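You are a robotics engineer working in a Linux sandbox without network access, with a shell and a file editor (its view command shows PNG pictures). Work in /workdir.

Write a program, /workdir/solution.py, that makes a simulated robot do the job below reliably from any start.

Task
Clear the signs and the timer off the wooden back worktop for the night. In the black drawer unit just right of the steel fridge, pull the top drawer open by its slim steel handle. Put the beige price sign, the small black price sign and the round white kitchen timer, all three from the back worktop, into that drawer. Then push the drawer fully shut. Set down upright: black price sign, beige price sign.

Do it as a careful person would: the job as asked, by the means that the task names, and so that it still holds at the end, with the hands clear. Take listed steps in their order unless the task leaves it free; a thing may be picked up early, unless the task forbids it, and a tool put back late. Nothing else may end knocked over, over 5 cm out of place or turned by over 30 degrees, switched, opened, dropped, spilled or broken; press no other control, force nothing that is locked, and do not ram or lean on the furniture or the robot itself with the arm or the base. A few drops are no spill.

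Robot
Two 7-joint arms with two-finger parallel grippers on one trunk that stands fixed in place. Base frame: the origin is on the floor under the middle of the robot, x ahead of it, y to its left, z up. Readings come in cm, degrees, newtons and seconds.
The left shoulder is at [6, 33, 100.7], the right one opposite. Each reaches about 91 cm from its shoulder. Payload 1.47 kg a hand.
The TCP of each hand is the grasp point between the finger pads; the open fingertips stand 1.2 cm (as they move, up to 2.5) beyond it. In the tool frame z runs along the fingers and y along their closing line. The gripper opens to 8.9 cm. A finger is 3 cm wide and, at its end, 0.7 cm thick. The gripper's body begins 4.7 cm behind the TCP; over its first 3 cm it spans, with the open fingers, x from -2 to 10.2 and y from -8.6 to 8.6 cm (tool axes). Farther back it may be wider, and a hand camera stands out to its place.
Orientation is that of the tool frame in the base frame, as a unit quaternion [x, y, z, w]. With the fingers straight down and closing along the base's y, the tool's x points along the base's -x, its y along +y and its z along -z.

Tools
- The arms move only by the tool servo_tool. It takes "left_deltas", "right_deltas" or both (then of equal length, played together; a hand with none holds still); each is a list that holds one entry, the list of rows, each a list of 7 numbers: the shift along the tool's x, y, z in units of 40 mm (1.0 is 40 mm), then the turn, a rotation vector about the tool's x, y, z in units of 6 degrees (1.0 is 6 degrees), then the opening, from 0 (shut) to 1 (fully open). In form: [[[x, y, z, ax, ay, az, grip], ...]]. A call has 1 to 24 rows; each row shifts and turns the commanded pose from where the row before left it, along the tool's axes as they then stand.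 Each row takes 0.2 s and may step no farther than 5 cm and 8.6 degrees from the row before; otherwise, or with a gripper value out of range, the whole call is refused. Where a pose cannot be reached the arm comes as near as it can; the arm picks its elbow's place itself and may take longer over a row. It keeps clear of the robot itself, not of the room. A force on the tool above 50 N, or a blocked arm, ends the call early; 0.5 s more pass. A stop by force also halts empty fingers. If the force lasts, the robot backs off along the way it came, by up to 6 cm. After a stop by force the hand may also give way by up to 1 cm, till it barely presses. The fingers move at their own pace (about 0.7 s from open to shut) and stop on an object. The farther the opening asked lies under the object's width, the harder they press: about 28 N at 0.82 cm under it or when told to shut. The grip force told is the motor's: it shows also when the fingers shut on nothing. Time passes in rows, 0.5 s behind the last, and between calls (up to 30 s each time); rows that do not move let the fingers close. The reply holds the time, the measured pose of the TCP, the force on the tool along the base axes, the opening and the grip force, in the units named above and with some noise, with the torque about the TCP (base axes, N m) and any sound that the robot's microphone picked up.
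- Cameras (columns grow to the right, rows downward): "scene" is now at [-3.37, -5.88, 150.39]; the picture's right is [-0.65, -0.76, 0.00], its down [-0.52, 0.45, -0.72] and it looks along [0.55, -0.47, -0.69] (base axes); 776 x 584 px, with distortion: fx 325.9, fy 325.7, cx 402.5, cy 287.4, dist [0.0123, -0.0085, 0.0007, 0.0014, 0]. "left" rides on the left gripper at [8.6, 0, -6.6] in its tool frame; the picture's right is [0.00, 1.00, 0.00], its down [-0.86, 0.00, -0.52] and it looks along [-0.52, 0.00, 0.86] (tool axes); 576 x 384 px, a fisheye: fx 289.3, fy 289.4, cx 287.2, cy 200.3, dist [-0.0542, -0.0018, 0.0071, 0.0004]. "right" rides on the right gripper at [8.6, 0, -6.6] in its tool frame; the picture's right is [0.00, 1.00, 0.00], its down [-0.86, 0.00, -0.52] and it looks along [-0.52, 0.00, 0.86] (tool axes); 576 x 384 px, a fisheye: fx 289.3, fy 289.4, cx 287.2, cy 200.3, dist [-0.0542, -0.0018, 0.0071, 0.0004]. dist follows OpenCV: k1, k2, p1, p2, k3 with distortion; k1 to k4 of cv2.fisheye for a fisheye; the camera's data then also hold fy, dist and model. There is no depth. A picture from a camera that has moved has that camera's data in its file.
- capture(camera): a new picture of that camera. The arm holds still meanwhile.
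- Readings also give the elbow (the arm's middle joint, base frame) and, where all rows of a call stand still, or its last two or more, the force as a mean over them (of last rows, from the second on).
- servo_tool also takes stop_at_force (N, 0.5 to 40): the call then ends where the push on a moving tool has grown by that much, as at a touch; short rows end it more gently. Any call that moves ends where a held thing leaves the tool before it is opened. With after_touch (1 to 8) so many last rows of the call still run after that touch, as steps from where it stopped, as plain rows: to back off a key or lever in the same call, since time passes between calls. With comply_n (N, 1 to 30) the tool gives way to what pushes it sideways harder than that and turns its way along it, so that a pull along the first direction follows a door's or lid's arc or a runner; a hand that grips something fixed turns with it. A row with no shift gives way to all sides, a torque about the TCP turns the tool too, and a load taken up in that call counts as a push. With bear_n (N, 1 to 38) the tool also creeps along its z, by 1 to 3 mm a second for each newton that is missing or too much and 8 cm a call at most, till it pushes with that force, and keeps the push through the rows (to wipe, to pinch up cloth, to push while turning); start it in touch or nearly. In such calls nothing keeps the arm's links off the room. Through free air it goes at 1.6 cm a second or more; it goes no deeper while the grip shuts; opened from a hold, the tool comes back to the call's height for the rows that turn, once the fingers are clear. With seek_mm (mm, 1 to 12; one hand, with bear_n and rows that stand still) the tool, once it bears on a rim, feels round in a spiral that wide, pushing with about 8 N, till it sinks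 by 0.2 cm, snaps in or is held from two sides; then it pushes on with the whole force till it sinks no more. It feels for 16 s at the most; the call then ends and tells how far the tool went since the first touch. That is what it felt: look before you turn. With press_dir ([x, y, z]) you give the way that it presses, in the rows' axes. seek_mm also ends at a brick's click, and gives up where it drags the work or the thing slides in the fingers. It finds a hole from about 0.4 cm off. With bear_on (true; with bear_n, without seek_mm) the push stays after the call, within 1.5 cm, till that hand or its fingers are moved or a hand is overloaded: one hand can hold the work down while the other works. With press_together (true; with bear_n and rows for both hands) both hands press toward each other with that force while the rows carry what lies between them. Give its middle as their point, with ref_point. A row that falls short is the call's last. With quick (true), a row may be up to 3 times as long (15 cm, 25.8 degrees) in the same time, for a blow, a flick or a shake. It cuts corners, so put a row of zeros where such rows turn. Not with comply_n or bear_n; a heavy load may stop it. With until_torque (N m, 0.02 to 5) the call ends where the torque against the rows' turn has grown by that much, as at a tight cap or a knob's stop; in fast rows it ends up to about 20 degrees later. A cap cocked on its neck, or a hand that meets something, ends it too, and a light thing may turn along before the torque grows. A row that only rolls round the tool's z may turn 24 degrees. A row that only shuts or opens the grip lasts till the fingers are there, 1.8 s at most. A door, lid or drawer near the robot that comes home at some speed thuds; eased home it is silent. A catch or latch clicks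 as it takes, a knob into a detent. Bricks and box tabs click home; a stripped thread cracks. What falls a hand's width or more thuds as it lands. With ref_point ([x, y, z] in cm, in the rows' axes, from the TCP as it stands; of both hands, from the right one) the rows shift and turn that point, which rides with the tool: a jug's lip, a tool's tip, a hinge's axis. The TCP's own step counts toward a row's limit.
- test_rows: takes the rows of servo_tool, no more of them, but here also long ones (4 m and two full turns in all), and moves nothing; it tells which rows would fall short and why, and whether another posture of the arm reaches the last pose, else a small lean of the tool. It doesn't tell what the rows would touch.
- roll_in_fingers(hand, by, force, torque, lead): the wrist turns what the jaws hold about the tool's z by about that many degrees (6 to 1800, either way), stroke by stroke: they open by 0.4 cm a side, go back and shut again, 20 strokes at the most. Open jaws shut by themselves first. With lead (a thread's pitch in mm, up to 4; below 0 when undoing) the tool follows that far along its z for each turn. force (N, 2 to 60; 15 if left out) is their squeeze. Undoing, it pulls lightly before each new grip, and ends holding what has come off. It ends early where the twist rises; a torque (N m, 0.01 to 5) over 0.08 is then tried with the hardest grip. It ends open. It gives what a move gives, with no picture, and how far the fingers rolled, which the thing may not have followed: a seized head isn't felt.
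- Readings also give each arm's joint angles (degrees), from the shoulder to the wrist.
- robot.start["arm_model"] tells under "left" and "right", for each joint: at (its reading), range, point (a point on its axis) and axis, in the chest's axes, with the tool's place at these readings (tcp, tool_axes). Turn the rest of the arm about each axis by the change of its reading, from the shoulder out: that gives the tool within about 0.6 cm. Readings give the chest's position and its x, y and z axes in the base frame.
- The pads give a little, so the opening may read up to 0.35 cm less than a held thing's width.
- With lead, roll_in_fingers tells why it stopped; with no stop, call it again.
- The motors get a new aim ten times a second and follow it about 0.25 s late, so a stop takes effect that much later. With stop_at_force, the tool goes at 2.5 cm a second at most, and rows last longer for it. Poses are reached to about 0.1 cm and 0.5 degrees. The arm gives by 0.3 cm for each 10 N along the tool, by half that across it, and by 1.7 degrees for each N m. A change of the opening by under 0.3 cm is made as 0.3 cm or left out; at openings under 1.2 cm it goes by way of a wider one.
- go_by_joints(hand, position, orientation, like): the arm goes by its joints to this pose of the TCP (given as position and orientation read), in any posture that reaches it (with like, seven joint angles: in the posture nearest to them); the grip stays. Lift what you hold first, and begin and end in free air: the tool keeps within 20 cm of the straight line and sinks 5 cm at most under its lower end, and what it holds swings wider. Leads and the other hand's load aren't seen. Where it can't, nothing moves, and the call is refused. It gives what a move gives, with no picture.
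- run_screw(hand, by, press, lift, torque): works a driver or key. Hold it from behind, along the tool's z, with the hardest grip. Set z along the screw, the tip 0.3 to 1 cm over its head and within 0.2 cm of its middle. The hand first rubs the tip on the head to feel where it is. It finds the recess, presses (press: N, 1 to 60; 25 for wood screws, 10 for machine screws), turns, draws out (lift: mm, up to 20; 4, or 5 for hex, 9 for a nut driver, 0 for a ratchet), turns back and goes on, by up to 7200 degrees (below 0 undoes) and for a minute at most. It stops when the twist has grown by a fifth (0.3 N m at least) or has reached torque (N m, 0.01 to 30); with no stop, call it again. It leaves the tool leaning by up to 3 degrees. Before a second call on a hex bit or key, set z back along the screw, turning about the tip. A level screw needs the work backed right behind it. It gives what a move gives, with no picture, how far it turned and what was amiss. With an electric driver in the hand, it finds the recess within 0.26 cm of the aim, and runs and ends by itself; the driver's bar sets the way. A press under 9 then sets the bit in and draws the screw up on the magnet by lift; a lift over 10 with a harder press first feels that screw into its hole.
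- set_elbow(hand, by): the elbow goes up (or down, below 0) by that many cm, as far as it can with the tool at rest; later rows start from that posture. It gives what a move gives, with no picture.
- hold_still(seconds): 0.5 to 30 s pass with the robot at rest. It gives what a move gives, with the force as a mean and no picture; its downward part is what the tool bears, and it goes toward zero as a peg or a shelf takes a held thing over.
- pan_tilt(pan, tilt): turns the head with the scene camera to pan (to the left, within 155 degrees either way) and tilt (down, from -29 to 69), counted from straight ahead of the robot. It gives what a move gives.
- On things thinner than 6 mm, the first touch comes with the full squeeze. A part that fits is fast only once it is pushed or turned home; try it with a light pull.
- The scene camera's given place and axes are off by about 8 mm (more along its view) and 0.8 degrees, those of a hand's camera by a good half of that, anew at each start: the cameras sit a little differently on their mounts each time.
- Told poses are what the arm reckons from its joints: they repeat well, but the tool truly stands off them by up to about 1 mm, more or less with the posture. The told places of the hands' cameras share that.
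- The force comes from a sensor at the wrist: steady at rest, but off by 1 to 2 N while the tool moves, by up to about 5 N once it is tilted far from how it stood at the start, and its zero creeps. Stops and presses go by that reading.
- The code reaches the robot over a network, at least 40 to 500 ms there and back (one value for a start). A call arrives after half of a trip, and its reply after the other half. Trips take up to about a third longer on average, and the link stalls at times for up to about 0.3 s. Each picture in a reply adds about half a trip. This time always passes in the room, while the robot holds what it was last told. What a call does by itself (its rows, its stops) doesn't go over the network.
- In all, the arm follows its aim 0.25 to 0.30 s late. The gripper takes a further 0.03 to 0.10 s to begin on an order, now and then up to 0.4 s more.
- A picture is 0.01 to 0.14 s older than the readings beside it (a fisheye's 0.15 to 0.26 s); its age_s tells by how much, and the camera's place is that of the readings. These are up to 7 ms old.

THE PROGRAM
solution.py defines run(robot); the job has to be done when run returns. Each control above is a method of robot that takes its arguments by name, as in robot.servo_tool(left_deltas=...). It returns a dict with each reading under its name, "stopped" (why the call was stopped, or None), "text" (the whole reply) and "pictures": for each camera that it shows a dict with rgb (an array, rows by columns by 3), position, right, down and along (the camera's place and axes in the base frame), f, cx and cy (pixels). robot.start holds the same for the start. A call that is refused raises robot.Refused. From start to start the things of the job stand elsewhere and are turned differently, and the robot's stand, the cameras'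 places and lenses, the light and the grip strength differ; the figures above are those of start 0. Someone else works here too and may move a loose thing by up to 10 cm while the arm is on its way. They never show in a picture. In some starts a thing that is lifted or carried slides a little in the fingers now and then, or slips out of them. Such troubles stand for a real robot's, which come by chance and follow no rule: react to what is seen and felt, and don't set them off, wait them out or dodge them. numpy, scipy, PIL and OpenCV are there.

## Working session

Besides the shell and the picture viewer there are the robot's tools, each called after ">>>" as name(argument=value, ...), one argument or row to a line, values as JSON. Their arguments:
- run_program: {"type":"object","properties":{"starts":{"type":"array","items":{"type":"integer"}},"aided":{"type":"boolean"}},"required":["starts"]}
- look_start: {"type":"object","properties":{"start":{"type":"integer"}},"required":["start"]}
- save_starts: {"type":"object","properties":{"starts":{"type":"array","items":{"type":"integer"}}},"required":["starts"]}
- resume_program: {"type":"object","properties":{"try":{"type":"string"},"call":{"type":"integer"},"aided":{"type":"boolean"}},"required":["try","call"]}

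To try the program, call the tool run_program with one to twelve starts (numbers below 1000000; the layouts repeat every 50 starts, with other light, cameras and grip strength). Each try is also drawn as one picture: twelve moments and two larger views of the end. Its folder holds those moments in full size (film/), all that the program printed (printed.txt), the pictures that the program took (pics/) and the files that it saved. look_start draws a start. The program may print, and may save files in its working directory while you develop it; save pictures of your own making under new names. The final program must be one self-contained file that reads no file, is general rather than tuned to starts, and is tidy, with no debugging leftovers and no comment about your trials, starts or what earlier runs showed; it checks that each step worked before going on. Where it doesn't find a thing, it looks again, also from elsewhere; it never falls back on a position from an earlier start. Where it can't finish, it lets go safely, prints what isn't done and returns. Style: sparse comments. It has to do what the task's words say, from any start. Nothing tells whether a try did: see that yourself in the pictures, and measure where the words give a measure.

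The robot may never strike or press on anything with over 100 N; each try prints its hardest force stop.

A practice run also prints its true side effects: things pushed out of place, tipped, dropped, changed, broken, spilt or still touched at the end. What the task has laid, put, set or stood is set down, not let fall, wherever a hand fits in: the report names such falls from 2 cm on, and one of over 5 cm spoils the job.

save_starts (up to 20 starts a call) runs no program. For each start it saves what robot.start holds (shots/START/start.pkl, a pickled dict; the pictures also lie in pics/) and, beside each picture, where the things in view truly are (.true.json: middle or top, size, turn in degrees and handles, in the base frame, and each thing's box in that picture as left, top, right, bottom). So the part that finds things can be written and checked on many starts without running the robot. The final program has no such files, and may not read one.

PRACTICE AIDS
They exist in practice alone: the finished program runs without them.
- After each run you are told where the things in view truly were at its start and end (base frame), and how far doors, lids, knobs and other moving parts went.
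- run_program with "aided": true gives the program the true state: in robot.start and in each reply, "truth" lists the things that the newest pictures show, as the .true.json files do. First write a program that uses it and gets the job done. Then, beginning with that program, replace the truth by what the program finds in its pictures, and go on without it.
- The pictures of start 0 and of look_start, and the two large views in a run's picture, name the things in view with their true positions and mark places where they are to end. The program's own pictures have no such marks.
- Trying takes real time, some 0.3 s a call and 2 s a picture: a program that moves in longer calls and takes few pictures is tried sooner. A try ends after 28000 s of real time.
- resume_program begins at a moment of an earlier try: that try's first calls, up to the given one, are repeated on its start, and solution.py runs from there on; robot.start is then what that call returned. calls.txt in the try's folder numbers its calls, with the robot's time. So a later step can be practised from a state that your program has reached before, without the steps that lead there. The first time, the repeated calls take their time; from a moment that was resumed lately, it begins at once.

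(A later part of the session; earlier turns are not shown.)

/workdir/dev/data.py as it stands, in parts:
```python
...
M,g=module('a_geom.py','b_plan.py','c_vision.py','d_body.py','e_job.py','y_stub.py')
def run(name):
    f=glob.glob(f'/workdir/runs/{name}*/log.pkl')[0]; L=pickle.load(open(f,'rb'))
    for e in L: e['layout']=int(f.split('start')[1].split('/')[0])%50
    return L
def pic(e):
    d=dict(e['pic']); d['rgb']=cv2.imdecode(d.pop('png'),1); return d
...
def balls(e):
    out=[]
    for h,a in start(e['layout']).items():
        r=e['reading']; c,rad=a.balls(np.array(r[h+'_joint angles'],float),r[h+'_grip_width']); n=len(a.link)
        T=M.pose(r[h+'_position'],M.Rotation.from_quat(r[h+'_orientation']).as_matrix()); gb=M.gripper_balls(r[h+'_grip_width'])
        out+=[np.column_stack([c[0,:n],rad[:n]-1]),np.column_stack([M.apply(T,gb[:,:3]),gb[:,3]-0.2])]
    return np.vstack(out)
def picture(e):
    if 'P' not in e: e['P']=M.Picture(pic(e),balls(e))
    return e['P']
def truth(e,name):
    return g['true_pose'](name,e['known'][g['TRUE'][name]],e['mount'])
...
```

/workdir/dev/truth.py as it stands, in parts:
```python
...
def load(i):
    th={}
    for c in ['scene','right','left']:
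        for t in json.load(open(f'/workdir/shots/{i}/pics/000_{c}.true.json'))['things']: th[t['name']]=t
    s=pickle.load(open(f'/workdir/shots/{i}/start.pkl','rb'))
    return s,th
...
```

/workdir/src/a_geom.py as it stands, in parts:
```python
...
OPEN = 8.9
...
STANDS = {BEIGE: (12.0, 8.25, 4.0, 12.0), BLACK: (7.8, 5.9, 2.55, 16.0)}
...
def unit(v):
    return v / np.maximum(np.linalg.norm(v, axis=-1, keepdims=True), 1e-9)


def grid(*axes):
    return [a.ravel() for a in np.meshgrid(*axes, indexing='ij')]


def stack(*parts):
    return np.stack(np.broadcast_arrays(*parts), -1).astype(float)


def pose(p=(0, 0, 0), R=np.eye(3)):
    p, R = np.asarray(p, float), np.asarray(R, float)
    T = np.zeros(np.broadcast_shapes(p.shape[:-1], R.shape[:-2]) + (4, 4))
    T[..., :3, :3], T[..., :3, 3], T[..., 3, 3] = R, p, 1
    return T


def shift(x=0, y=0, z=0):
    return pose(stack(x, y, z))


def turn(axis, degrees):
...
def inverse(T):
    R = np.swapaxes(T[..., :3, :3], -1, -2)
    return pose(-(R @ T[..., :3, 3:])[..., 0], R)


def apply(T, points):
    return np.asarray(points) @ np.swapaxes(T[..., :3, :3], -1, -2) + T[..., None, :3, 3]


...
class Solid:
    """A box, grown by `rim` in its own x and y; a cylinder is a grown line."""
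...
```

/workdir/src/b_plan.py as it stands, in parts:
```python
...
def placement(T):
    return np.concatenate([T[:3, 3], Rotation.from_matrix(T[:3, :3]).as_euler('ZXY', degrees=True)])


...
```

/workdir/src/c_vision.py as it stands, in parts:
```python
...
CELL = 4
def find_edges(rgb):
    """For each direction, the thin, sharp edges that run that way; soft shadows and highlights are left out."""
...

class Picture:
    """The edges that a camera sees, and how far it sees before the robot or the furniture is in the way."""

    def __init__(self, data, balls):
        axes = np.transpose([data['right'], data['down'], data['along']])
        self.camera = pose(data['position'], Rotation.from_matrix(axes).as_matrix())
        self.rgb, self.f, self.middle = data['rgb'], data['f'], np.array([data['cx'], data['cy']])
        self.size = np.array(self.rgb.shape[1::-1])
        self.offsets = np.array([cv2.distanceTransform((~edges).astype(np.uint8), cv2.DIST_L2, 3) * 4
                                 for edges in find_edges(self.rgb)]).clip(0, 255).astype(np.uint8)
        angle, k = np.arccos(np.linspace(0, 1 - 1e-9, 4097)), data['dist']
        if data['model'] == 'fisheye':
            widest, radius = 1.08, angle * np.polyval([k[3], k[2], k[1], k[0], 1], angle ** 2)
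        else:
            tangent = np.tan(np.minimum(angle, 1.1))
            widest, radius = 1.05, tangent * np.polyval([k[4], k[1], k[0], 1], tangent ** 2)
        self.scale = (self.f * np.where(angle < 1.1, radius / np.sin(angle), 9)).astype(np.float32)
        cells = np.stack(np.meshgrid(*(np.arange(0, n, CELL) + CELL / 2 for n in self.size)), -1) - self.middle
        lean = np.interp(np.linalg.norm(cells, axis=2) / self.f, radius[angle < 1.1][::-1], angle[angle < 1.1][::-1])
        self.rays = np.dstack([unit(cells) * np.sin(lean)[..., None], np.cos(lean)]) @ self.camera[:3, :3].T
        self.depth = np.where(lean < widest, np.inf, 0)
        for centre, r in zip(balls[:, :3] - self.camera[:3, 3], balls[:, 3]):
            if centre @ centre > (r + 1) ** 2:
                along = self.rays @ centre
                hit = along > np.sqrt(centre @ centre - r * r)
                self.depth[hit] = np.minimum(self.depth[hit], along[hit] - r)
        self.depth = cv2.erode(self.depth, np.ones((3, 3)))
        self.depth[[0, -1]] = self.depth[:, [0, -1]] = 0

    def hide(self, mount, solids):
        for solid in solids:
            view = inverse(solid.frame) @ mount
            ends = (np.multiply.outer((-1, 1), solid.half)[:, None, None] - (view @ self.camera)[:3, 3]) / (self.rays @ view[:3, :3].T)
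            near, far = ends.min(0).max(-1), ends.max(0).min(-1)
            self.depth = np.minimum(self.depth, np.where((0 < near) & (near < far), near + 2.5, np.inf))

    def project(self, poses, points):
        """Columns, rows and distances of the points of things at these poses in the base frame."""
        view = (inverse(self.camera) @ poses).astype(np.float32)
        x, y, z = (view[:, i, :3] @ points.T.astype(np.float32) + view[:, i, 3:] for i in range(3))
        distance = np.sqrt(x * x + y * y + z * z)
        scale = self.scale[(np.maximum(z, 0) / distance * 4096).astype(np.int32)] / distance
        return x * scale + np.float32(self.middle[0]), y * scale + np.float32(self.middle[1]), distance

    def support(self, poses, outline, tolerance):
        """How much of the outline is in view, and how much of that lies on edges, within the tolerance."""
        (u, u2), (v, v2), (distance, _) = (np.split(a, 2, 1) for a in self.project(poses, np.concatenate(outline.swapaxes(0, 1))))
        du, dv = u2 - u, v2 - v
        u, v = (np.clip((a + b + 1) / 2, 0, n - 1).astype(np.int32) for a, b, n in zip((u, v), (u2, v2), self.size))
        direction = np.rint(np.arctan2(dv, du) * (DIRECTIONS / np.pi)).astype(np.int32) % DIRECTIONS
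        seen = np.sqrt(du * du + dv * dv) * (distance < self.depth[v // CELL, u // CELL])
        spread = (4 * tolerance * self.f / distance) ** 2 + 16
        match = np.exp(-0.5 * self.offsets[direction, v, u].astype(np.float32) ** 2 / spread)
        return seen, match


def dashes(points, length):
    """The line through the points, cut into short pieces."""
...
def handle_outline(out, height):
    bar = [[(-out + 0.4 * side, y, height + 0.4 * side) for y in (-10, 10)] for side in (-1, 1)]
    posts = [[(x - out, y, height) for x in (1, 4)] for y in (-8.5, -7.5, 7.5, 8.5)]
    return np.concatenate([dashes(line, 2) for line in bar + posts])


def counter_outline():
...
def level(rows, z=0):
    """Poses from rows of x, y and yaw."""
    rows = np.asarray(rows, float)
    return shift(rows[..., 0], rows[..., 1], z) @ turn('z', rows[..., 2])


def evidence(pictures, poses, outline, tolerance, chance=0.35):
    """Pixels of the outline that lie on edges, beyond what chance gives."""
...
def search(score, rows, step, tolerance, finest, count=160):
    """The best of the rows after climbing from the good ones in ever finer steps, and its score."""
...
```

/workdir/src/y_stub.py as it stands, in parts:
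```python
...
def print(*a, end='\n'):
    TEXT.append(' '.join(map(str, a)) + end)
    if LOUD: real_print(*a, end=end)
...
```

View /tmp/sheet.png

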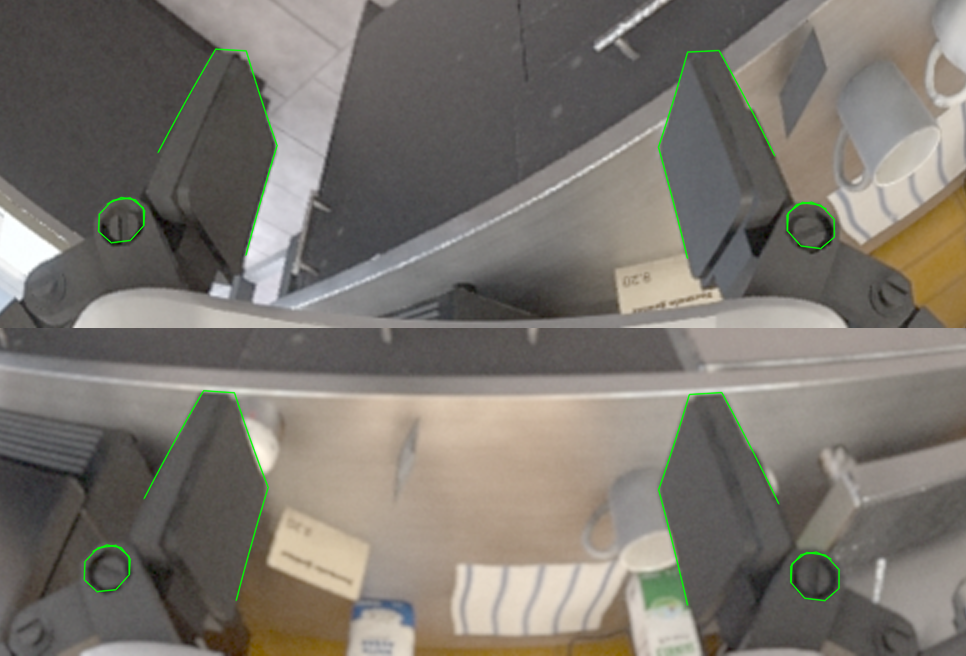

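```bash
cd /workdir; echo "np.set_printoptions(precision=2,suppress=True,linewidth=200)" >> dev/data.py; python3 - <<'E'
p='/workdir/src/c_vision.py'; s=open(p).read()
old=s[s.index('class Picture'):s.index('    def project')]
new='''class Picture:
    """The edges that a camera sees, and how far it sees before the robot or the furniture is in the way."""

    def __init__(self, data, offset=np.zeros(3)):
        axes = np.transpose([data['right'], data['down'], data['along']])
        self.camera = pose(data['position'], Rotation.from_matrix(axes).as_matrix()) @ pose(offset)
        self.rgb, self.f, self.middle = data['rgb'], data['f'], np.array([data['cx'], data['cy']])
        self.size = np.array(self.rgb.shape[1::-1])
        self.misses = np.array([cv2.distanceTransform((~edges).astype(np.uint8), cv2.DIST_L2, 3) * 4
                                for edges in find_edges(self.rgb)]).clip(0, 255).astype(np.uint8)
        angle, k = np.arccos(np.linspace(0, 1 - 1e-9, 4097)), data['dist']
        if data['model'] == 'fisheye':
            radius = angle * np.polyval([k[3], k[2], k[1], k[0], 1], angle ** 2)
        else:
            tangent = np.tan(np.minimum(angle, 1.1))
            radius = tangent * np.polyval([k[4], k[1], k[0], 1], tangent ** 2)
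        self.scale = (self.f * np.where(angle < 1.1, radius / np.sin(angle), 9)).astype(np.float32)
        cells = np.stack(np.meshgrid(*(np.arange(0, n, CELL) + CELL / 2 for n in self.size)), -1) - self.middle
        lean = np.interp(np.linalg.norm(cells, axis=2) / self.f, radius[angle < 1.1][::-1], angle[angle < 1.1][::-1])
        self.rays = np.dstack([unit(cells) * np.sin(lean)[..., None], np.cos(lean)]) @ self.camera[:3, :3].T
        self.depth = np.where(lean < 1.06, np.inf, 0)
        self.depth[[0, -1]] = self.depth[:, [0, -1]] = 0

    def hide_behind_balls(self, balls):
        for centre, r in zip(balls[:, :3] - self.camera[:3, 3], balls[:, 3]):
            if centre @ centre > (r + 1) ** 2:
                along = self.rays @ centre
                self.depth = np.minimum(self.depth, np.where(along > np.sqrt(centre @ centre - r * r), along - r, np.inf))

    def hide_behind_boxes(self, mount, solids):
        for solid in solids:
            view = inverse(solid.frame) @ mount
            faces = np.multiply.outer((-1, 1), solid.half) - (view @ self.camera)[:3, 3]
            ends = faces[:, None, None] / (self.rays @ view[:3, :3].T + 1e-9)
            near, far = ends.min(0).max(-1), ends.max(0).min(-1)
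            self.depth = np.minimum(self.depth, np.where((0 < near) & (near < far), near + 2.5, np.inf))

'''
s=s.replace(old,new).replace('self.offsets[','self.misses[')
s+='''

def arc(radius, z, start=0, end=360, length=1.0):
    angle = np.radians(np.linspace(start, end, 1 + round(np.radians(end - start) * radius / length)))
    return dashes(stack(radius * np.cos(angle), radius * np.sin(angle), z), 2 * length)


def camera_offset(data, tool):
    """How far a hand camera sits off its told place, judged by where it sees the open fingers."""
    picture, pad = Picture(data), OPEN / 2
    edge = dashes([(-1.42, pad, -1.9), (-1.42, pad, 1.2), (1.46, pad, 1.2), (1.5, 5.16, 1.2), (1.5, 5.3, -1.7)], 0.4)
    finger = np.concatenate([edge, apply(shift(1.5, 5.47, -3.3) @ turn('y', 90), arc(0.48, 0, length=0.35))])
    outline = np.concatenate([finger, finger * (1, -1, 1)])

    def score(rows, tolerance):
        return evidence([picture], pose(-rows @ picture.camera[:3, :3].T) @ tool, outline, tolerance) - 12 * (rows ** 2).sum(1)

    return search(score, stack(*grid(*[np.linspace(-1.5, 1.5, 11)] * 3)), (0.3, 0.3, 0.3), 0.15, 0.02, 60)
'''
open(p,'w').write(s)
p='/workdir/dev/data.py'; s=open(p).read()
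s=s.replace("""    if 'P' not in e: e['P']=M.Picture(pic(e),balls(e))
""","""    if 'P' not in e:
        e['P']=M.Picture(pic(e),e['offset']); e['P'].hide_behind_balls(balls(e))
""").replace("""    return L
""","""    cf=f.replace('log.pkl','offs.pkl')
    try: offs=pickle.load(open(cf,'rb'))
    except Exception:
        offs={'scene':np.zeros(3)}
        for h in M.HANDS: offs[h]=np.median([M.camera_offset(pic(e),tool(e,h))[0] for e in L if e['cam']==h and e['label'] in ('start','survey')][:3],0)
        pickle.dump(offs,open(cf,'wb'))
    for e in L: e['offset']=offs[e['cam']]
    return L
def tool(e,h): return M.pose(e['reading'][h+'_position'],M.Rotation.from_quat(e['reading'][h+'_orientation']).as_matrix())
RUNS=[f.split('/')[-1] for p in ('022*','021*','012*','019*') for f in sorted(glob.glob('/workdir/runs/'+p))]
""")
open(p,'w').write(s)
E
cat > dev/t5.py <<'E'
from data import *
O=np.concatenate([M.counter_outline(),M.handle_outline(3,80.5)])
for n in RUNS[:21][int(sys.argv[1])::2]:
    L=[e for e in run(n) if e['label'] in ('start','survey') and e['cam']!='scene']; tr=M.placement(L[0]['mount'])[[0,1,3]]
    dev=[np.abs(M.camera_offset(pic(e),tool(e,e['cam']))[0]-e['offset']).max() for e in L]
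    out=[]
    for cal in (0,1):
        P=[]
        for e in L:
            p=M.Picture(pic(e),e['offset']*cal); p.hide_behind_balls(balls(e)); p.hide_behind_boxes(e['mount'],[M.Solid(M.WORKTOP_SLAB)]); P.append(p)
        row,v=M.search(lambda r,t:M.evidence(P,M.inverse(M.level(r)),O,t),tr+M.stack(*M.grid(*[(-2,0,2)]*3)),(1.5,1.5,1),1.5,.25,20)
        D=L[0]['mount']@M.inverse(M.level(row)); out+=[M.placement(D)[[0,1,3]],round(v)]
    print(n,'dev start %.2f %.2f max %.2f'%(dev[0],dev[1],max(dev)),*out,flush=True)
E
export OMP_NUM_THREADS=1 OPENBLAS_NUM_THREADS=1; (python3 dev/t5.py 0 >/tmp/o1.txt & python3 dev/t5.py 1 > /tmp/o2.txt; wait); cat /tmp/o1.txt /tmp/o2.txt
```

```text
022_start53 dev start 0.05 0.06 max 0.16 [-0.1  -0.07 -0.11] 8226 [-0.04 -0.04 -0.23] 8760
022_start57 dev start 0.13 0.03 max 0.13 [-0.29 -0.7  -0.01] 6123 [-0.2  -0.12 -0.11] 8246
022_start59 dev start 0.08 0.06 max 0.17 [-0.12  0.33 -0.19] 5439 [0.12 0.   0.29] 8114
022_start62 dev start 0.05 0.04 max 0.49 [-0.23 -0.09 -0.24] 7171 [-0.09 -0.04  0.15] 9545
022_start65 dev start 0.04 0.03 max 0.09 [-0.16 -0.2  -0.09] 8227 [-0.01  0.01 -0.03] 7418
022_start72 dev start 0.11 0.10 max 0.18 [-0.08  0.   -0.14] 8251 [ 0.08 -0.18 -0.04] 7652
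021_start61 dev start 0.06 0.09 max 0.14 [-0.05  0.1   0.03] 7552 [-0.14  0.03  0.03] 6249
012_start1 dev start 0.04 0.04 max 0.10 [ 0.14  0.44 -0.06] 4817 [ 0.12  0.22 -0.13] 5047
012_start17 dev start 0.06 0.10 max 0.10 [ 0.04 -0.11 -0.42] 4774 [ 0.08  0.   -0.27] 5546
012_start23 dev start 0.05 0.07 max 0.09 [-0.55  0.02  1.23] 1810 [-0.21 -0.08  0.3 ] 5525
012_start5 dev start 0.05 0.01 max 0.09 [-0.12  0.19 -0.1 ] 5523 [-0.17 -0.04 -0.08] 5877
022_start56 dev start 0.16 0.04 max 0.16 [-0.41  0.45  0.02] 6174 [-0.3   0.01 -0.1 ] 7779
022_start58 dev start 0.10 0.09 max 0.10 [-0.09 -0.04  0.29] 6501 [-0.22  0.01  0.2 ] 7639
022_start60 dev start 0.01 0.08 max 0.09 [ 0.03 -0.11 -0.12] 6740 [-0.05  0.06 -0.07] 8114
022_start64 dev start 0.08 0.09 max 0.09 [-0.19  0.12 -0.13] 6732 [-0.12 -0.14 -0.05] 9465
022_start66 dev start 0.02 0.07 max 0.19 [-0.17  0.31  0.16] 7255 [-0.24  0.24  0.14] 9303
022_start78 dev start 0.03 0.08 max 0.10 [-0.6   0.92 -0.02] 5022 [-0.2   0.12  0.01] 7560
012_start0 dev start 0.06 0.02 max 0.10 [-0.34  0.3   0.28] 4072 [-0.06 -0.43  0.19] 4647
012_start13 dev start 0.04 0.04 max 0.10 [ 0.14  0.44 -0.06] 4817 [ 0.12  0.22 -0.13] 5047
012_start2 dev start 0.02 0.02 max 0.04 [-0.06 -0.43 -0.19] 5343 [ 0.05 -0.18 -0.32] 5170
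012_start26 dev start 0.10 0.01 max 0.10 [-0.29 -0.11 -0.1 ] 5553 [-0.21  0.01 -0.14] 5160
numpy/_core/fromnumeric.py:3860: RuntimeWarning: Mean of empty slice.
  return _methods._mean(a, axis=axis, dtype=dtype,
numpy/_core/_methods.py:144: RuntimeWarning: invalid value encountered in scalar divide
  ret = ret.dtype.type(ret / rcount)
numpy/_core/fromnumeric.py:3860: RuntimeWarning: Mean of empty slice.
  return _methods._mean(a, axis=axis, dtype=dtype,
numpy/_core/_methods.py:144: RuntimeWarning: invalid value encountered in scalar divide
  ret = ret.dtype.type(ret / rcount)
```

```bash
cd /workdir; sed -i "s/^RUNS=\(.*\)$/RUNS=[r for r in \1 if r!='012_start13']/" dev/data.py; cat > dev/prof.py <<'E'
from data import *
from scipy import ndimage
r=np.arange
R,Z=M.grid(r(1.5,5,.1),r(-.5,11.5,.1)); a=np.radians(r(-60,61,15))
acc={}
def add(k,s,m): 
    s=np.minimum(s,8); n,d=acc.get(k,(0,0)); acc[k]=(n+(s*m).sum(1),d+s.sum(1))
def scaled(T,sx,z): 
    S=np.tile(np.eye(4),(len(sx),1,1)); S[:,0,0]=S[:,1,1]=sx; S[:,2,3]=z; return T@S
A,B=M.grid(r(-1,9.5,.05),r(-.8,.8,.1)); W,Bw=M.grid(r(2.5,7,.05),r(-.8,.8,.1))
for n in RUNS[:13][int(sys.argv[1])::2]:
    for e in run(n):
        if e['label'].startswith(('survey','look')):
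            P=picture(e); del e['P']; inv=M.inverse(e['mount'])
            for name in (M.TIMER,M.MUG,M.JUG,M.BEIGE,M.BLACK):
                t=e['known'].get(g['TRUE'][name])
                if not t or t['tilt']>1 or t['name'] not in [x['name'] for x in e['truth']]: continue
                T=inv@truth(e,name); d=P.camera[:3,3]-T[:3,3]
                if np.linalg.norm(d)>50: continue
                if name in M.STANDS:
                    T=T@M.turn('x',-M.STANDS[name][3]); w,l=M.STANDS[name][:2]
                    add((name,'h'),*P.support(T@M.shift(0,B,A),M.dashes([(-w*.4,0,0),(w*.4,0,0)],1),.05))
                    for s in (-1,1): add((name,'v'),*P.support(T@M.shift(s*W,Bw,0),M.dashes([(0,0,.15*l),(0,0,.85*l)],1),.05))
                else:
                    F=M.pose(T[:3,3])@M.turn('z',np.degrees(np.arctan2(d[1],d[0])))
                    for k,s in (('front',1),('back',-1)): add((name,k),*P.support(scaled(F,R,Z),M.dashes(M.stack(s*np.cos(a),np.sin(a),0),9),.05))
                    for s in (-1,1): add((name,'side'),*P.support(F@M.shift(0,s*R,Z),M.dashes([(0,0,-.5),(0,0,.5)],9),.05))
pickle.dump(acc,open(f'/tmp/prof{sys.argv[1]}.pkl','wb'))
E
export OMP_NUM_THREADS=1 OPENBLAS_NUM_THREADS=1; time (python3 dev/prof.py 0 & python3 dev/prof.py 1; wait)
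cat > dev/t6.py <<'E'
import pickle,numpy as np
from scipy import ndimage
r=np.arange
A,B=[pickle.load(open(f'/tmp/prof{i}.pkl','rb')) for i in (0,1)]
for k in A:
    a,b={'h':(r(-1,9.5,.05),r(-.8,.8,.1)),'v':(r(2.5,7,.05),r(-.8,.8,.1))}.get(k[1],(r(1.5,5,.1),r(-.5,11.5,.1)))
    m=((A[k][0]+B[k][0])/(A[k][1]+B[k][1]+1)).reshape(len(a),-1)
    if k[1]=='side': print(k,' '.join('z%.0f:%.1f(%.2f)'%(b[j],a[m[:,j].argmax()],m[:,j].max()) for j in range(5,115,10))); continue
    pk=np.argwhere((m==ndimage.maximum_filter(m,9))&(m>0.25)); pk=sorted(pk,key=lambda p:-m[tuple(p)])[:6]
    print(k,' '.join('(%.2f,%.1f)%.2f'%(a[i],b[j],m[i,j]) for i,j in pk))
E
python3 dev/t6.py
```

```text
('mug', 'front') (3.80,9.4)0.74 (3.70,0.3)0.45
('mug', 'back') (3.60,9.7)0.73
('mug', 'side') z-0:3.7(0.40) z1:3.7(0.39) z2:3.8(0.42) z3:3.8(0.45) z4:3.8(0.46) z5:3.9(0.46) z6:3.9(0.46) z7:3.9(0.47) z8:3.9(0.55) z9:3.9(0.64) z10:3.8(0.36)
('jug', 'front') (2.90,9.9)0.77 (2.80,-0.1)0.30
('jug', 'back') (2.90,10.4)0.60
('jug', 'side') z-0:3.1(0.22) z1:3.5(0.26) z2:3.6(0.36) z3:3.7(0.42) z4:3.7(0.47) z5:3.6(0.41) z6:3.4(0.42) z7:3.3(0.44) z8:2.8(0.48) z9:3.0(0.54) z10:2.9(0.53)
('beige sign', 'h') (8.30,-0.0)0.70 (6.75,-0.5)0.61 (0.10,-0.0)0.33
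('beige sign', 'v') (6.00,-0.1)0.56
('timer', 'front') (3.10,3.5)0.65 (3.00,0.1)0.37 (2.80,5.7)0.29
('timer', 'back') (2.80,5.8)0.71
('timer', 'side') z-0:3.0(0.53) z1:3.0(0.55) z2:3.1(0.54) z3:3.2(0.60) z4:3.2(0.59) z5:3.1(0.57) z6:2.9(0.27) z7:2.7(0.06) z8:4.3(0.05) z9:1.6(0.03) z10:4.3(0.03)
('black sign', 'h') (5.70,-0.0)0.66 (0.30,-0.1)0.63 (3.35,-0.0)0.56 (4.00,-0.4)0.56 (2.05,-0.8)0.37
('black sign', 'v') (3.70,-0.1)0.62
real	1m34.355s
user	2m42.882s
sys	0m2.671s
```

```bash
cd /workdir; ls; wc -l src/*; cat src/a_geom.py
```

```text
__pycache__
dev
pics
runs
shots
solution.py
src
start0
tab.py
  405 src/a_geom.py
  318 src/b_plan.py
  158 src/c_vision.py
  114 src/d_body.py
  278 src/e_job.py
   15 src/x_exp.py
   41 src/x_top.py
   97 src/y_stub.py
 1426 total
"""Put the two price signs and the kitchen timer into the top drawer and shut it.

Lengths are in cm, angles in degrees, poses are 4x4 matrices (often in batches).
The work is done in the counter's frame, which is found in the pictures: its origin
is on the floor under the worktop's front edge, level with the middle of the drawer
unit; x points to the wall, y to the left, z up.
"""
from collections import namedtuple

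import cv2
import numpy as np
from scipy.spatial import cKDTree
from scipy.spatial.transform import Rotation

HANDS = ('left', 'right')
OTHER = {'left': 'right', 'right': 'left'}
TIMER, BLACK, BEIGE, MUG, JUG = 'timer', 'black sign', 'beige sign', 'mug', 'jug'
WORKTOP, DRAWER_FLOOR, HANDLE_HEIGHT = 91.0, 76.8, 80.5
OPEN = 8.9
FINGERTIP = 2.47
BELOW = np.array([0, 0, -1.0])
# Clear L-shaped stands: width, length of the leaning plate, depth of the foot, lean.
STANDS = {BEIGE: (12.0, 8.25, 4.0, 12.0), BLACK: (7.8, 5.9, 2.55, 16.0)}
UPRIGHT, ON_BACK, ON_FACE = 'upright', 'on its back', 'on its face'
TIMER_RADIUS, TIMER_HEIGHT = 3.1, 6.3
GRIP_WIDTHS = {BEIGE: 0.3, BLACK: 0.3, TIMER: 6.2}
OPENINGS = {BEIGE: (3.0, 4.6, 6.8, OPEN), BLACK: (3.0, 4.6, 6.8, OPEN), TIMER: (OPEN,)}
RELEASES = {BEIGE: 3.6, BLACK: 3.6, TIMER: 8.4}
HANDLE_OPENING = 3.4
# Twists and rocks that a pinch may give a sign, and the least that such a plan costs.
PINCH_KINDS = [((0,), (0,), 0), ((-30, -15, 0, 15, 30), (-24, -12, 0, 12, 24), 5),
               ((-45, -30, -15, 0, 15, 30, 45), (-48, -36, 36, 46, 56, 64), 9)]

# Furniture, as x, y and z ranges.
WORKTOP_SLAB = (0, 60, -77, 250, 87.5, WORKTOP)
CLUTTER = (0, 42, -38, 41, WORKTOP, 101.5)
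FURNITURE = [
    (4, 60, -77, 250, 0, 87.5),         # cabinets
    (0, 60, -77, 250, 87.5, 88.5),      # worktop's overhang
    (-1, 4, -11, 11, 0, 68),            # lower drawer handles
    (-1, 4, 24.5, 250, 0, 87.5),        # fridge
    (-1, 4, -77, -62, 0, 87.5),         # cupboard handle
    (5.5, 60, -74, -38, 91, 103),       # oven base
    (1, 60, -74, -37.5, 103, 166),      # oven
    (-4, 1, -73, -38, 132.5, 136.5),    # oven handle
    (4, 60, 41, 130, 91, 147),          # espresso machine
    (-4, 4, 58, 130, 104, 135),         # its levers
    (34, 60, 24, 41, 91, 126),          # milk carton and grinder
    (41.3, 49, -17.2, -6.8, 91, 106),   # sugar
    (41, 60, -29, 15, 114, 146),        # shelf and vase
    (58, 70, -77, 250, 91, 220),        # wall
    (0, 60, -77, 52, 164, 220),         # hood
    (-200, 60, -200, -110, 0, 200),     # display case
    (-200, -112, -200, 250, 0, 200),    # front counter
]
# The robot's plate, mast and head, in its base frame.
PLATE = (-13, 17.5, -46, 46, 66, 74.5)
MAST = [(-13.5, -6.5, -3.5, 3.5, 74, 146), (-16, 2, -9, 9, 141, 160)]

# Capsules round the right arm at zero angles, from the shoulder: link, two ends, radius.
ARM_CAPSULES = [
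    (0, (0, 0, -22), (0, 0, -12), 6.0), (1, (0, -4, 0), (0, 4, 0), 5.4), (1, (0, -1, -7), (0, -1, -7), 5.2),
    (2, (0, 8, 0), (0, 7, 9), 5.2), (2, (0, 2, 11), (0, 0, 20), 5.0),
    (3, (2, 1, 24), (5.2, 3, 29.3), 4.9), (3, (5.2, -2.5, 29.3), (5.2, -2.5, 29.3), 4.9),
    (4, (5.2, -7.5, 29.3), (-2.5, -6.5, 37), 4.6), (4, (-2.5, -1, 39), (-2.5, 0, 49), 4.9),
    (5, (-2.5, -3, 53), (-2.5, -6.3, 57), 3.5), (5, (-2.5, -6.3, 60), (-2.5, -6, 63.5), 4.0),
    (6, (-2.5, -2, 63.5), (-2.5, 2.5, 63.5), 4.3), (6, (-6, 1, 64), (-6.5, 0, 67.5), 4.4),
    (6, (-10.1, 0, 63), (-10.1, 0, 69), 4.3),
]
# Balls round the gripper's body and camera, in the tool frame: x, y, z, radius.
PALM_BALLS = [(x, y, -6.5, 2.3) for x in (-0.7, 0.7) for y in (-3.2, 0, 3.2)] + [
    (0, -2.2, -9.5, 3.3), (0, 2.2, -9.5, 3.3), (0, -1.4, -13, 3.8), (0, 1.4, -13, 3.8), (0, 0, -17, 4.1),
    (0, -4.8, -16.4, 1.2), (0, 4.8, -16.4, 1.2), (-4.2, 0, -10, 2.5), (6, 0, -10.6, 1.3), (9, 0, -8.2, 2.4)]
# Balls along a finger: x, y outward from the pad, z from the tip, radius.
FINGER_BALLS = [(x, r, z, r) for z, r in ((-0.4, 0.4), (-1.3, 0.55)) for x in (-1.1, 0, 1.1)] + [
    (x, r, z, r) for z, r in ((-2.4, 0.7), (-3.5, 0.8)) for x in (-0.8, 0.8)] + [
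    (0, 1.5, -4.9, 1.3), (0, 2.6, -5.6, 1.4)]
FINGER_MARGIN, PALM_MARGIN, ARM_MARGIN = 0.3, 0.7, 1.6
JOINT_LOW = np.array([-170, -85, -150, 27, -168, -82, -170.0])
JOINT_HIGH = np.array([170, 110, 150, 160, 168, 150, 170.0])
JOINT_LEVER = np.radians([70, 70, 40, 50, 25, 27, 12])


class Failure(Exception):
    pass


def unit(v):
    return v / np.maximum(np.linalg.norm(v, axis=-1, keepdims=True), 1e-9)


def grid(*axes):
    return [a.ravel() for a in np.meshgrid(*axes, indexing='ij')]


def stack(*parts):
    return np.stack(np.broadcast_arrays(*parts), -1).astype(float)


def pose(p=(0, 0, 0), R=np.eye(3)):
    p, R = np.asarray(p, float), np.asarray(R, float)
    T = np.zeros(np.broadcast_shapes(p.shape[:-1], R.shape[:-2]) + (4, 4))
    T[..., :3, :3], T[..., :3, 3], T[..., 3, 3] = R, p, 1
    return T


def shift(x=0, y=0, z=0):
    return pose(stack(x, y, z))


def turn(axis, degrees):
    i = 'xyz'.index(axis)
    j, k = (i + 1) % 3, (i + 2) % 3
    a = np.radians(degrees)
    T = pose(np.zeros(np.shape(a) + (3,)))
    T[..., j, j] = T[..., k, k] = np.cos(a)
    T[..., k, j], T[..., j, k] = np.sin(a), -np.sin(a)
    return T


def inverse(T):
    R = np.swapaxes(T[..., :3, :3], -1, -2)
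    return pose(-(R @ T[..., :3, 3:])[..., 0], R)


def apply(T, points):
    return np.asarray(points) @ np.swapaxes(T[..., :3, :3], -1, -2) + T[..., None, :3, 3]


def rotation_vector(T):
    return Rotation.from_matrix(T[..., :3, :3]).as_rotvec(degrees=True)


def apart(A, B):
    """Distance and angle between two poses."""
    D = inverse(A) @ B
    return np.linalg.norm(D[:3, 3]), np.linalg.norm(rotation_vector(D))


DOWN = turn('y', 180)
HAND_CAMERA = pose((8.6, 0, -6.6)) @ turn('y', -31.1) @ turn('z', 90)


class Solid:
    """A box, grown by `rim` in its own x and y; a cylinder is a grown line."""

    def __init__(self, ranges, frame=np.eye(4), rim=0.0):
        low, high = np.reshape(ranges, (3, 2)).T
        self.frame = frame @ pose((low + high) / 2)
        self.half, self.rim = (high - low) / 2, rim
        reach = np.abs(self.frame[:3, :3]) @ (self.half + (rim, rim, 0))
        self.low, self.high = self.frame[:3, 3] - reach, self.frame[:3, 3] + reach

    def distance(self, points):
        d = np.abs((points - self.frame[:3, 3]) @ self.frame[:3, :3]) - self.half
        side = np.hypot(np.maximum(d[..., 0], 0), np.maximum(d[..., 1], 0)) - self.rim
        side += np.minimum(np.maximum(d[..., 0], d[..., 1]), 0)
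        outside = np.hypot(np.maximum(side, 0), np.maximum(d[..., 2], 0))
        return outside + np.minimum(np.maximum(side, d[..., 2]), 0)


def gaps(centres, radii, solids, enough=3.0):
    """For each set of balls, its distance from each solid."""
    gap = np.full((len(centres), len(solids) + 1), enough)
    if len(centres):
        low = centres.min(0) - radii[:, None] - enough
        high = centres.max(0) + radii[:, None] + enough
        for i, solid in enumerate(solids):
            near = np.all((low < solid.high) & (high > solid.low), 1)
            if near.any():
                gap[:, i] = np.minimum((solid.distance(centres[:, near]) - radii[near]).min(1), enough)
    return gap


def drawer_solids(out):
    frame = shift(-out)
    return [Solid(r, frame) for r in [
        (4, 5.8, -24, 24, 69, 87.5), (5.8, 6.9, -21.2, 21.2, 74, 84.4),
        (5.8, 50, 20, 21.2, 74, 84.4), (5.8, 50, -21.2, -20, 74, 84.4),
        (-0.6, 0.6, -10, 10, 79.9, 81.1), (0, 4, 7.5, 8.5, 80, 81), (0, 4, -8.5, -7.5, 80, 81)]]


def supports(out):
    return [Solid(WORKTOP_SLAB), Solid((5.8, 50, -21, 21, 74, DRAWER_FLOOR), shift(-out))]


def in_drawer(T):
    return bool(T[2, 3] < WORKTOP - 5)


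def thing_solids(name, T):
    """A sign's frame is at the middle of its plate's lower edge, y to the back."""
    if name in STANDS:
        width, length, depth, lean = STANDS[name]
        return [Solid((-width / 2, width / 2, -0.25, 0.25, 0, length), T @ turn('x', -lean)),
                Solid((-width / 2, width / 2, 0, depth, 0, 0.3), T)]
    if name == TIMER:
        return [Solid((0, 0, 0, 0, 0, TIMER_HEIGHT), T, TIMER_RADIUS)]
    return [Solid((0, 0, 0, 0, 0, 10), T, 4.2), Solid((0, 7, 0, 0, 1, 9.5), T, 1.2)]


def resting(name, attitude):
    """A sign's pose in a level frame; a fallen one has the edge that it tips over on the frame's x axis."""
    _, length, depth, lean = STANDS[name]
    if attitude == ON_BACK:
        top = apply(turn('x', -lean), [(0, 0, length)])[0]
        return turn('x', -90 - np.degrees(np.arctan2(depth - top[1], top[2]))) @ shift(y=-depth)
    if attitude == ON_FACE:
        return turn('z', 180) @ turn('x', 90 + lean)
    return np.eye(4)


def attitude_of(name, T):
    """How the thing lies, and the level frame that it lies in."""
    if name not in STANDS:
        return UPRIGHT, T
    attitude = max((UPRIGHT, ON_BACK, ON_FACE), key=lambda a: resting(name, a)[2, :3] @ T[2, :3])
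    return attitude, T @ inverse(resting(name, attitude))


def thing_balls(name):
    if name == TIMER:
        angle, z = grid(np.radians(np.arange(0, 360, 30)), (0.6, 3.1, 5.7))
        return stack(2.55 * np.cos(angle), 2.55 * np.sin(angle), z, 0.6)
    width, length, depth, lean = STANDS[name]
    across = np.linspace(0.3 - width / 2, width / 2 - 0.3, 7)
    x, z = grid(across, np.linspace(0.3, length - 0.3, 4))
    points = np.vstack([apply(turn('x', -lean), stack(x, 0, z)), stack(across, depth - 0.3, 0.3)])
    return np.column_stack([points, np.full(len(points), 0.3)])


def gripper_balls(width):
    """Balls round the gripper at this opening, their radii with the margin to keep."""
    tip = 1.2 + np.sqrt(5.5 ** 2 - (width / 2 - 0.85) ** 2) - 4.16
    finger = np.array(FINGER_BALLS) + (0, width / 2, tip, FINGER_MARGIN)
    knuckle = (0, 4.0 + 3.1 * width / OPEN, -4.4 - 2.2 * width / OPEN, 1.4 + FINGER_MARGIN)
    side = np.vstack([finger, knuckle])
    return np.vstack([side, side * (1, -1, 1, 1), np.array(PALM_BALLS) + (0, 0, 0, PALM_MARGIN)])


def ball_clearance(balls, poses, solids):
    flat = poses.reshape(-1, 4, 4)
    return gaps(apply(flat, balls[:, :3]), balls[:, 3], solids).min(1).reshape(poses.shape[:-2])


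class Arm:
    def __init__(self, start, hand):
        model = start['arm_model'][hand]
        chest = pose(start['chest position'], np.transpose(start['chest axes']))
        axes = unit(np.array(model['axis']) @ chest[:3, :3].T)
        points = apply(chest, model['point'])
        tool = chest @ pose(model['tcp'], Rotation.from_matrix(np.transpose(model['tool_axes'])).as_matrix())
        for i in reversed(range(7)):
            R = Rotation.from_rotvec(-model['at'][i] * axes[i], degrees=True).as_matrix()
            back = pose(points[i] - R @ points[i], R)
            axes[i + 1:], points[i + 1:], tool = axes[i + 1:] @ R.T, apply(back, points[i + 1:]), back @ tool
        self.axes, self.points, self.zero = axes, points, tool
        self.cross = np.cross(np.eye(3), axes[:, None])
        self.mount = np.eye(4)
        mirror = (1, -1 if hand == 'left' else 1, 1)
        balls = [(link, *(points[0] + p * mirror), radius) for link, a, b, radius in ARM_CAPSULES
                 for p in np.linspace(a, b, 1 + int(np.ceil(np.linalg.norm(np.subtract(a, b)) / 4.6)))]
        self.link, self.shape = np.array(balls)[:, 0].astype(int), np.array(balls)[:, 1:]
        spread = np.random.default_rng(0).normal(size=(60000, 7)) * (60, 35, 35, 45, 55, 50, 130)
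        q = spread + (10, 15, 0, 95, 0, 45, 0)
        self.library = q[np.all((q > JOINT_LOW) & (q < JOINT_HIGH), 1)]
        self.index = cKDTree(self.features(self.tool(self.library)))

    @staticmethod
    def features(T):
        return np.concatenate([T[:, :3, 3], 25 * T[:, :3, 2], 14 * T[:, :3, 0]], 1)

    @property
    def shoulder(self):
        return apply(self.mount, self.points[:1])[0]

    def links(self, q):
        q = np.radians(np.atleast_2d(q))[..., None, None]
        R = np.eye(3) + np.sin(q) * self.cross + (1 - np.cos(q)) * (self.cross @ self.cross)
        joints = pose(self.points - (R @ self.points[..., None])[..., 0], R)
        links = [np.broadcast_to(self.mount, (len(q), 4, 4))]
        for i in range(7):
            links.append(links[-1] @ joints[:, i])
        return np.stack(links, 1)

    def tool(self, q):
        return self.links(q)[:, 7] @ self.zero

    def within_reach(self, T):
        s = apply(inverse(T), self.shoulder[None])[..., 0, :]
        return np.hypot(np.hypot(s[..., 0], s[..., 1]) - 7.6, s[..., 2] + 24.7) < 64.8

    def seeds(self, T, count):
        return self.library[self.index.query(self.features(inverse(self.mount) @ T), count)[1]]

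    def solve(self, T, q, steps=25):
        """Damped least squares from q; gives the angles and whether they reach T."""
        q = np.array(q, float)
        error = np.zeros(len(q))
        todo = np.arange(len(q))
        for _ in range(steps):
            if not len(todo):
                break
            links = self.links(q[todo])
            now = links[:, 7] @ self.zero
            spin = rotation_vector(T[todo] @ np.swapaxes(pose(R=now[:, :3, :3]), 1, 2))
            miss = np.concatenate([T[todo, :3, 3] - now[:, :3, 3], 25 * np.radians(spin)], 1)
            error[todo] = np.linalg.norm(miss, axis=1)
            axes = (links[:, 1:, :3, :3] @ self.axes[..., None])[..., 0]
            points = apply(links[:, 1:], self.points[:, None])[:, :, 0]
            J = np.concatenate([np.cross(axes, now[:, None, :3, 3] - points), 25 * axes], 2)
            damping = (0.3 + 3 * error[todo])[:, None, None] * np.eye(6)
            step = J @ np.linalg.solve(np.swapaxes(J, 1, 2) @ J + damping, miss[..., None])
            q[todo] = np.clip(q[todo] + np.degrees(step[..., 0]), JOINT_LOW - 4, JOINT_HIGH + 4)
            todo = todo[error[todo] > 0.03]
        return q, (error < 0.1) & np.all((q > JOINT_LOW - 3) & (q < JOINT_HIGH + 3), 1)

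    def follow(self, ways, q):
        """Joint paths along rows of poses, starting near q, and whether they hold."""
        q, good = self.solve(ways[:, 0], q, 35)
        path = [q]
        for i in range(1, ways.shape[1]):
            q = q.copy()
            q[good], reached = self.solve(ways[good, i], q[good])
            good[good] = reached
            good &= np.abs(q - path[-1]).max(1) < 35
            path.append(q)
        return np.stack(path, 1), good

    def balls(self, q, width):
        links = self.links(q)
        hand = gripper_balls(width)
        arm = apply(links[:, self.link], self.shape[:, None, :3])[:, :, 0]
        centres = np.concatenate([arm, apply(links[:, 7] @ self.zero, hand[:, :3])], 1)
        return centres, np.concatenate([self.shape[:, 3] + ARM_MARGIN, hand[:, 3]])

    def gaps(self, q, width, solids, hand=True):
        """The distance from each solid and, last, from the arm itself."""
        centres, radii = self.balls(q, width)
        link = np.concatenate([self.link, np.full(len(radii) - len(self.link), 7)])
        moving = (link > 0) & (hand | (link < 7))
        gap = gaps(centres[:, moving], radii[moving], solids)
        big = (link < 7) | (radii > 2.9)
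        i, j = np.nonzero((link[None] - link[:, None] >= 3) & (link > 4) & big & big[:, None])
        own = np.linalg.norm(centres[:, i] - centres[:, j], axis=2) - radii[i] - radii[j] + ARM_MARGIN
        gap[:, -1] = np.minimum(gap[:, -1], 4 * own.min(1))
        return gap

    def clearance(self, q, width, solids, hand=True):
        return self.gaps(q, width, solids, hand).min(1)

    def solids(self, q, width):
        centres, radii = self.balls(q, width)
        return [Solid((0, 0, 0, 0, -r, r), pose(c), r) for c, r in zip(centres[0], radii) if r > 0.9]


def joint_distance(a, b):
    return np.linalg.norm((a - b) * JOINT_LEVER, axis=-1)


def awkwardness(q):
    near_limit = np.maximum(12 - np.minimum(q - JOINT_LOW, JOINT_HIGH - q), 0)
    return (np.abs(q[..., 2]) + np.abs(q[..., 4])) / 90 + near_limit.sum(-1) / 8


def tightness(gap):
    return np.where(gap < 0, np.inf, 1.5 * np.maximum(1.6 - gap, 0) ** 2)


def route(start, goal, free, rng, rounds=16):
    """A short chain of straight joint moves on which free(q) holds, or None."""
    def open_between(a, b):
        passable = np.ones(len(a), bool)
        for spacing in (25.0, 7.0, 1.8):
            edges = np.nonzero(passable)[0]
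            if len(edges):
                counts = np.ceil(joint_distance(a[edges], b[edges]) / spacing).astype(int) + 1
                edge = np.repeat(edges, counts)
                part = np.concatenate([np.arange(1, n + 1) / n for n in counts])[:, None]
                passable[edge[~free(a[edge] + part * (b[edge] - a[edge]))]] = False
        return passable

    def length(chain):
        return joint_distance(np.array(chain[1:]), np.array(chain[:-1])).sum()

    if open_between(start[None], goal[None])[0]:
        return [start, goal]
    trees = [[start]], [[goal]]
    for attempt in range(rounds):
        side = attempt % 2
        own, other = (np.array([chain[-1] for chain in trees[k]]) for k in (side, 1 - side))
        parent = rng.integers(len(own), size=150) * (rng.random(150) < 0.6)
        noise = rng.normal(size=(150, 7)) * 18 * rng.uniform(0.2, 1.2 + 0.15 * attempt, (150, 1))
        new = own[parent] + rng.uniform(0, 0.6, (150, 7)) * (other[0] - own[parent]) + noise
        new = np.clip(new, JOINT_LOW, JOINT_HIGH)
        keep = np.nonzero(free(new))[0][:50]
        keep = keep[open_between(own[parent[keep]], new[keep])]
        grown = [trees[side][parent[k]] + [new[k]] for k in keep]
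        trees[side].extend(grown)
        nearest = joint_distance(new[keep, None], other).argmin(1)
        i, j = np.unique([np.tile(np.arange(len(keep)), 2), np.append(nearest, 0 * nearest)], axis=1)
        chains = [grown[i[k]] + trees[1 - side][j[k]][::-1] for k in np.nonzero(open_between(new[keep[i]], other[j]))[0]]
        if chains:
            return min(chains, key=length)[::1 - 2 * side]
    return None
```

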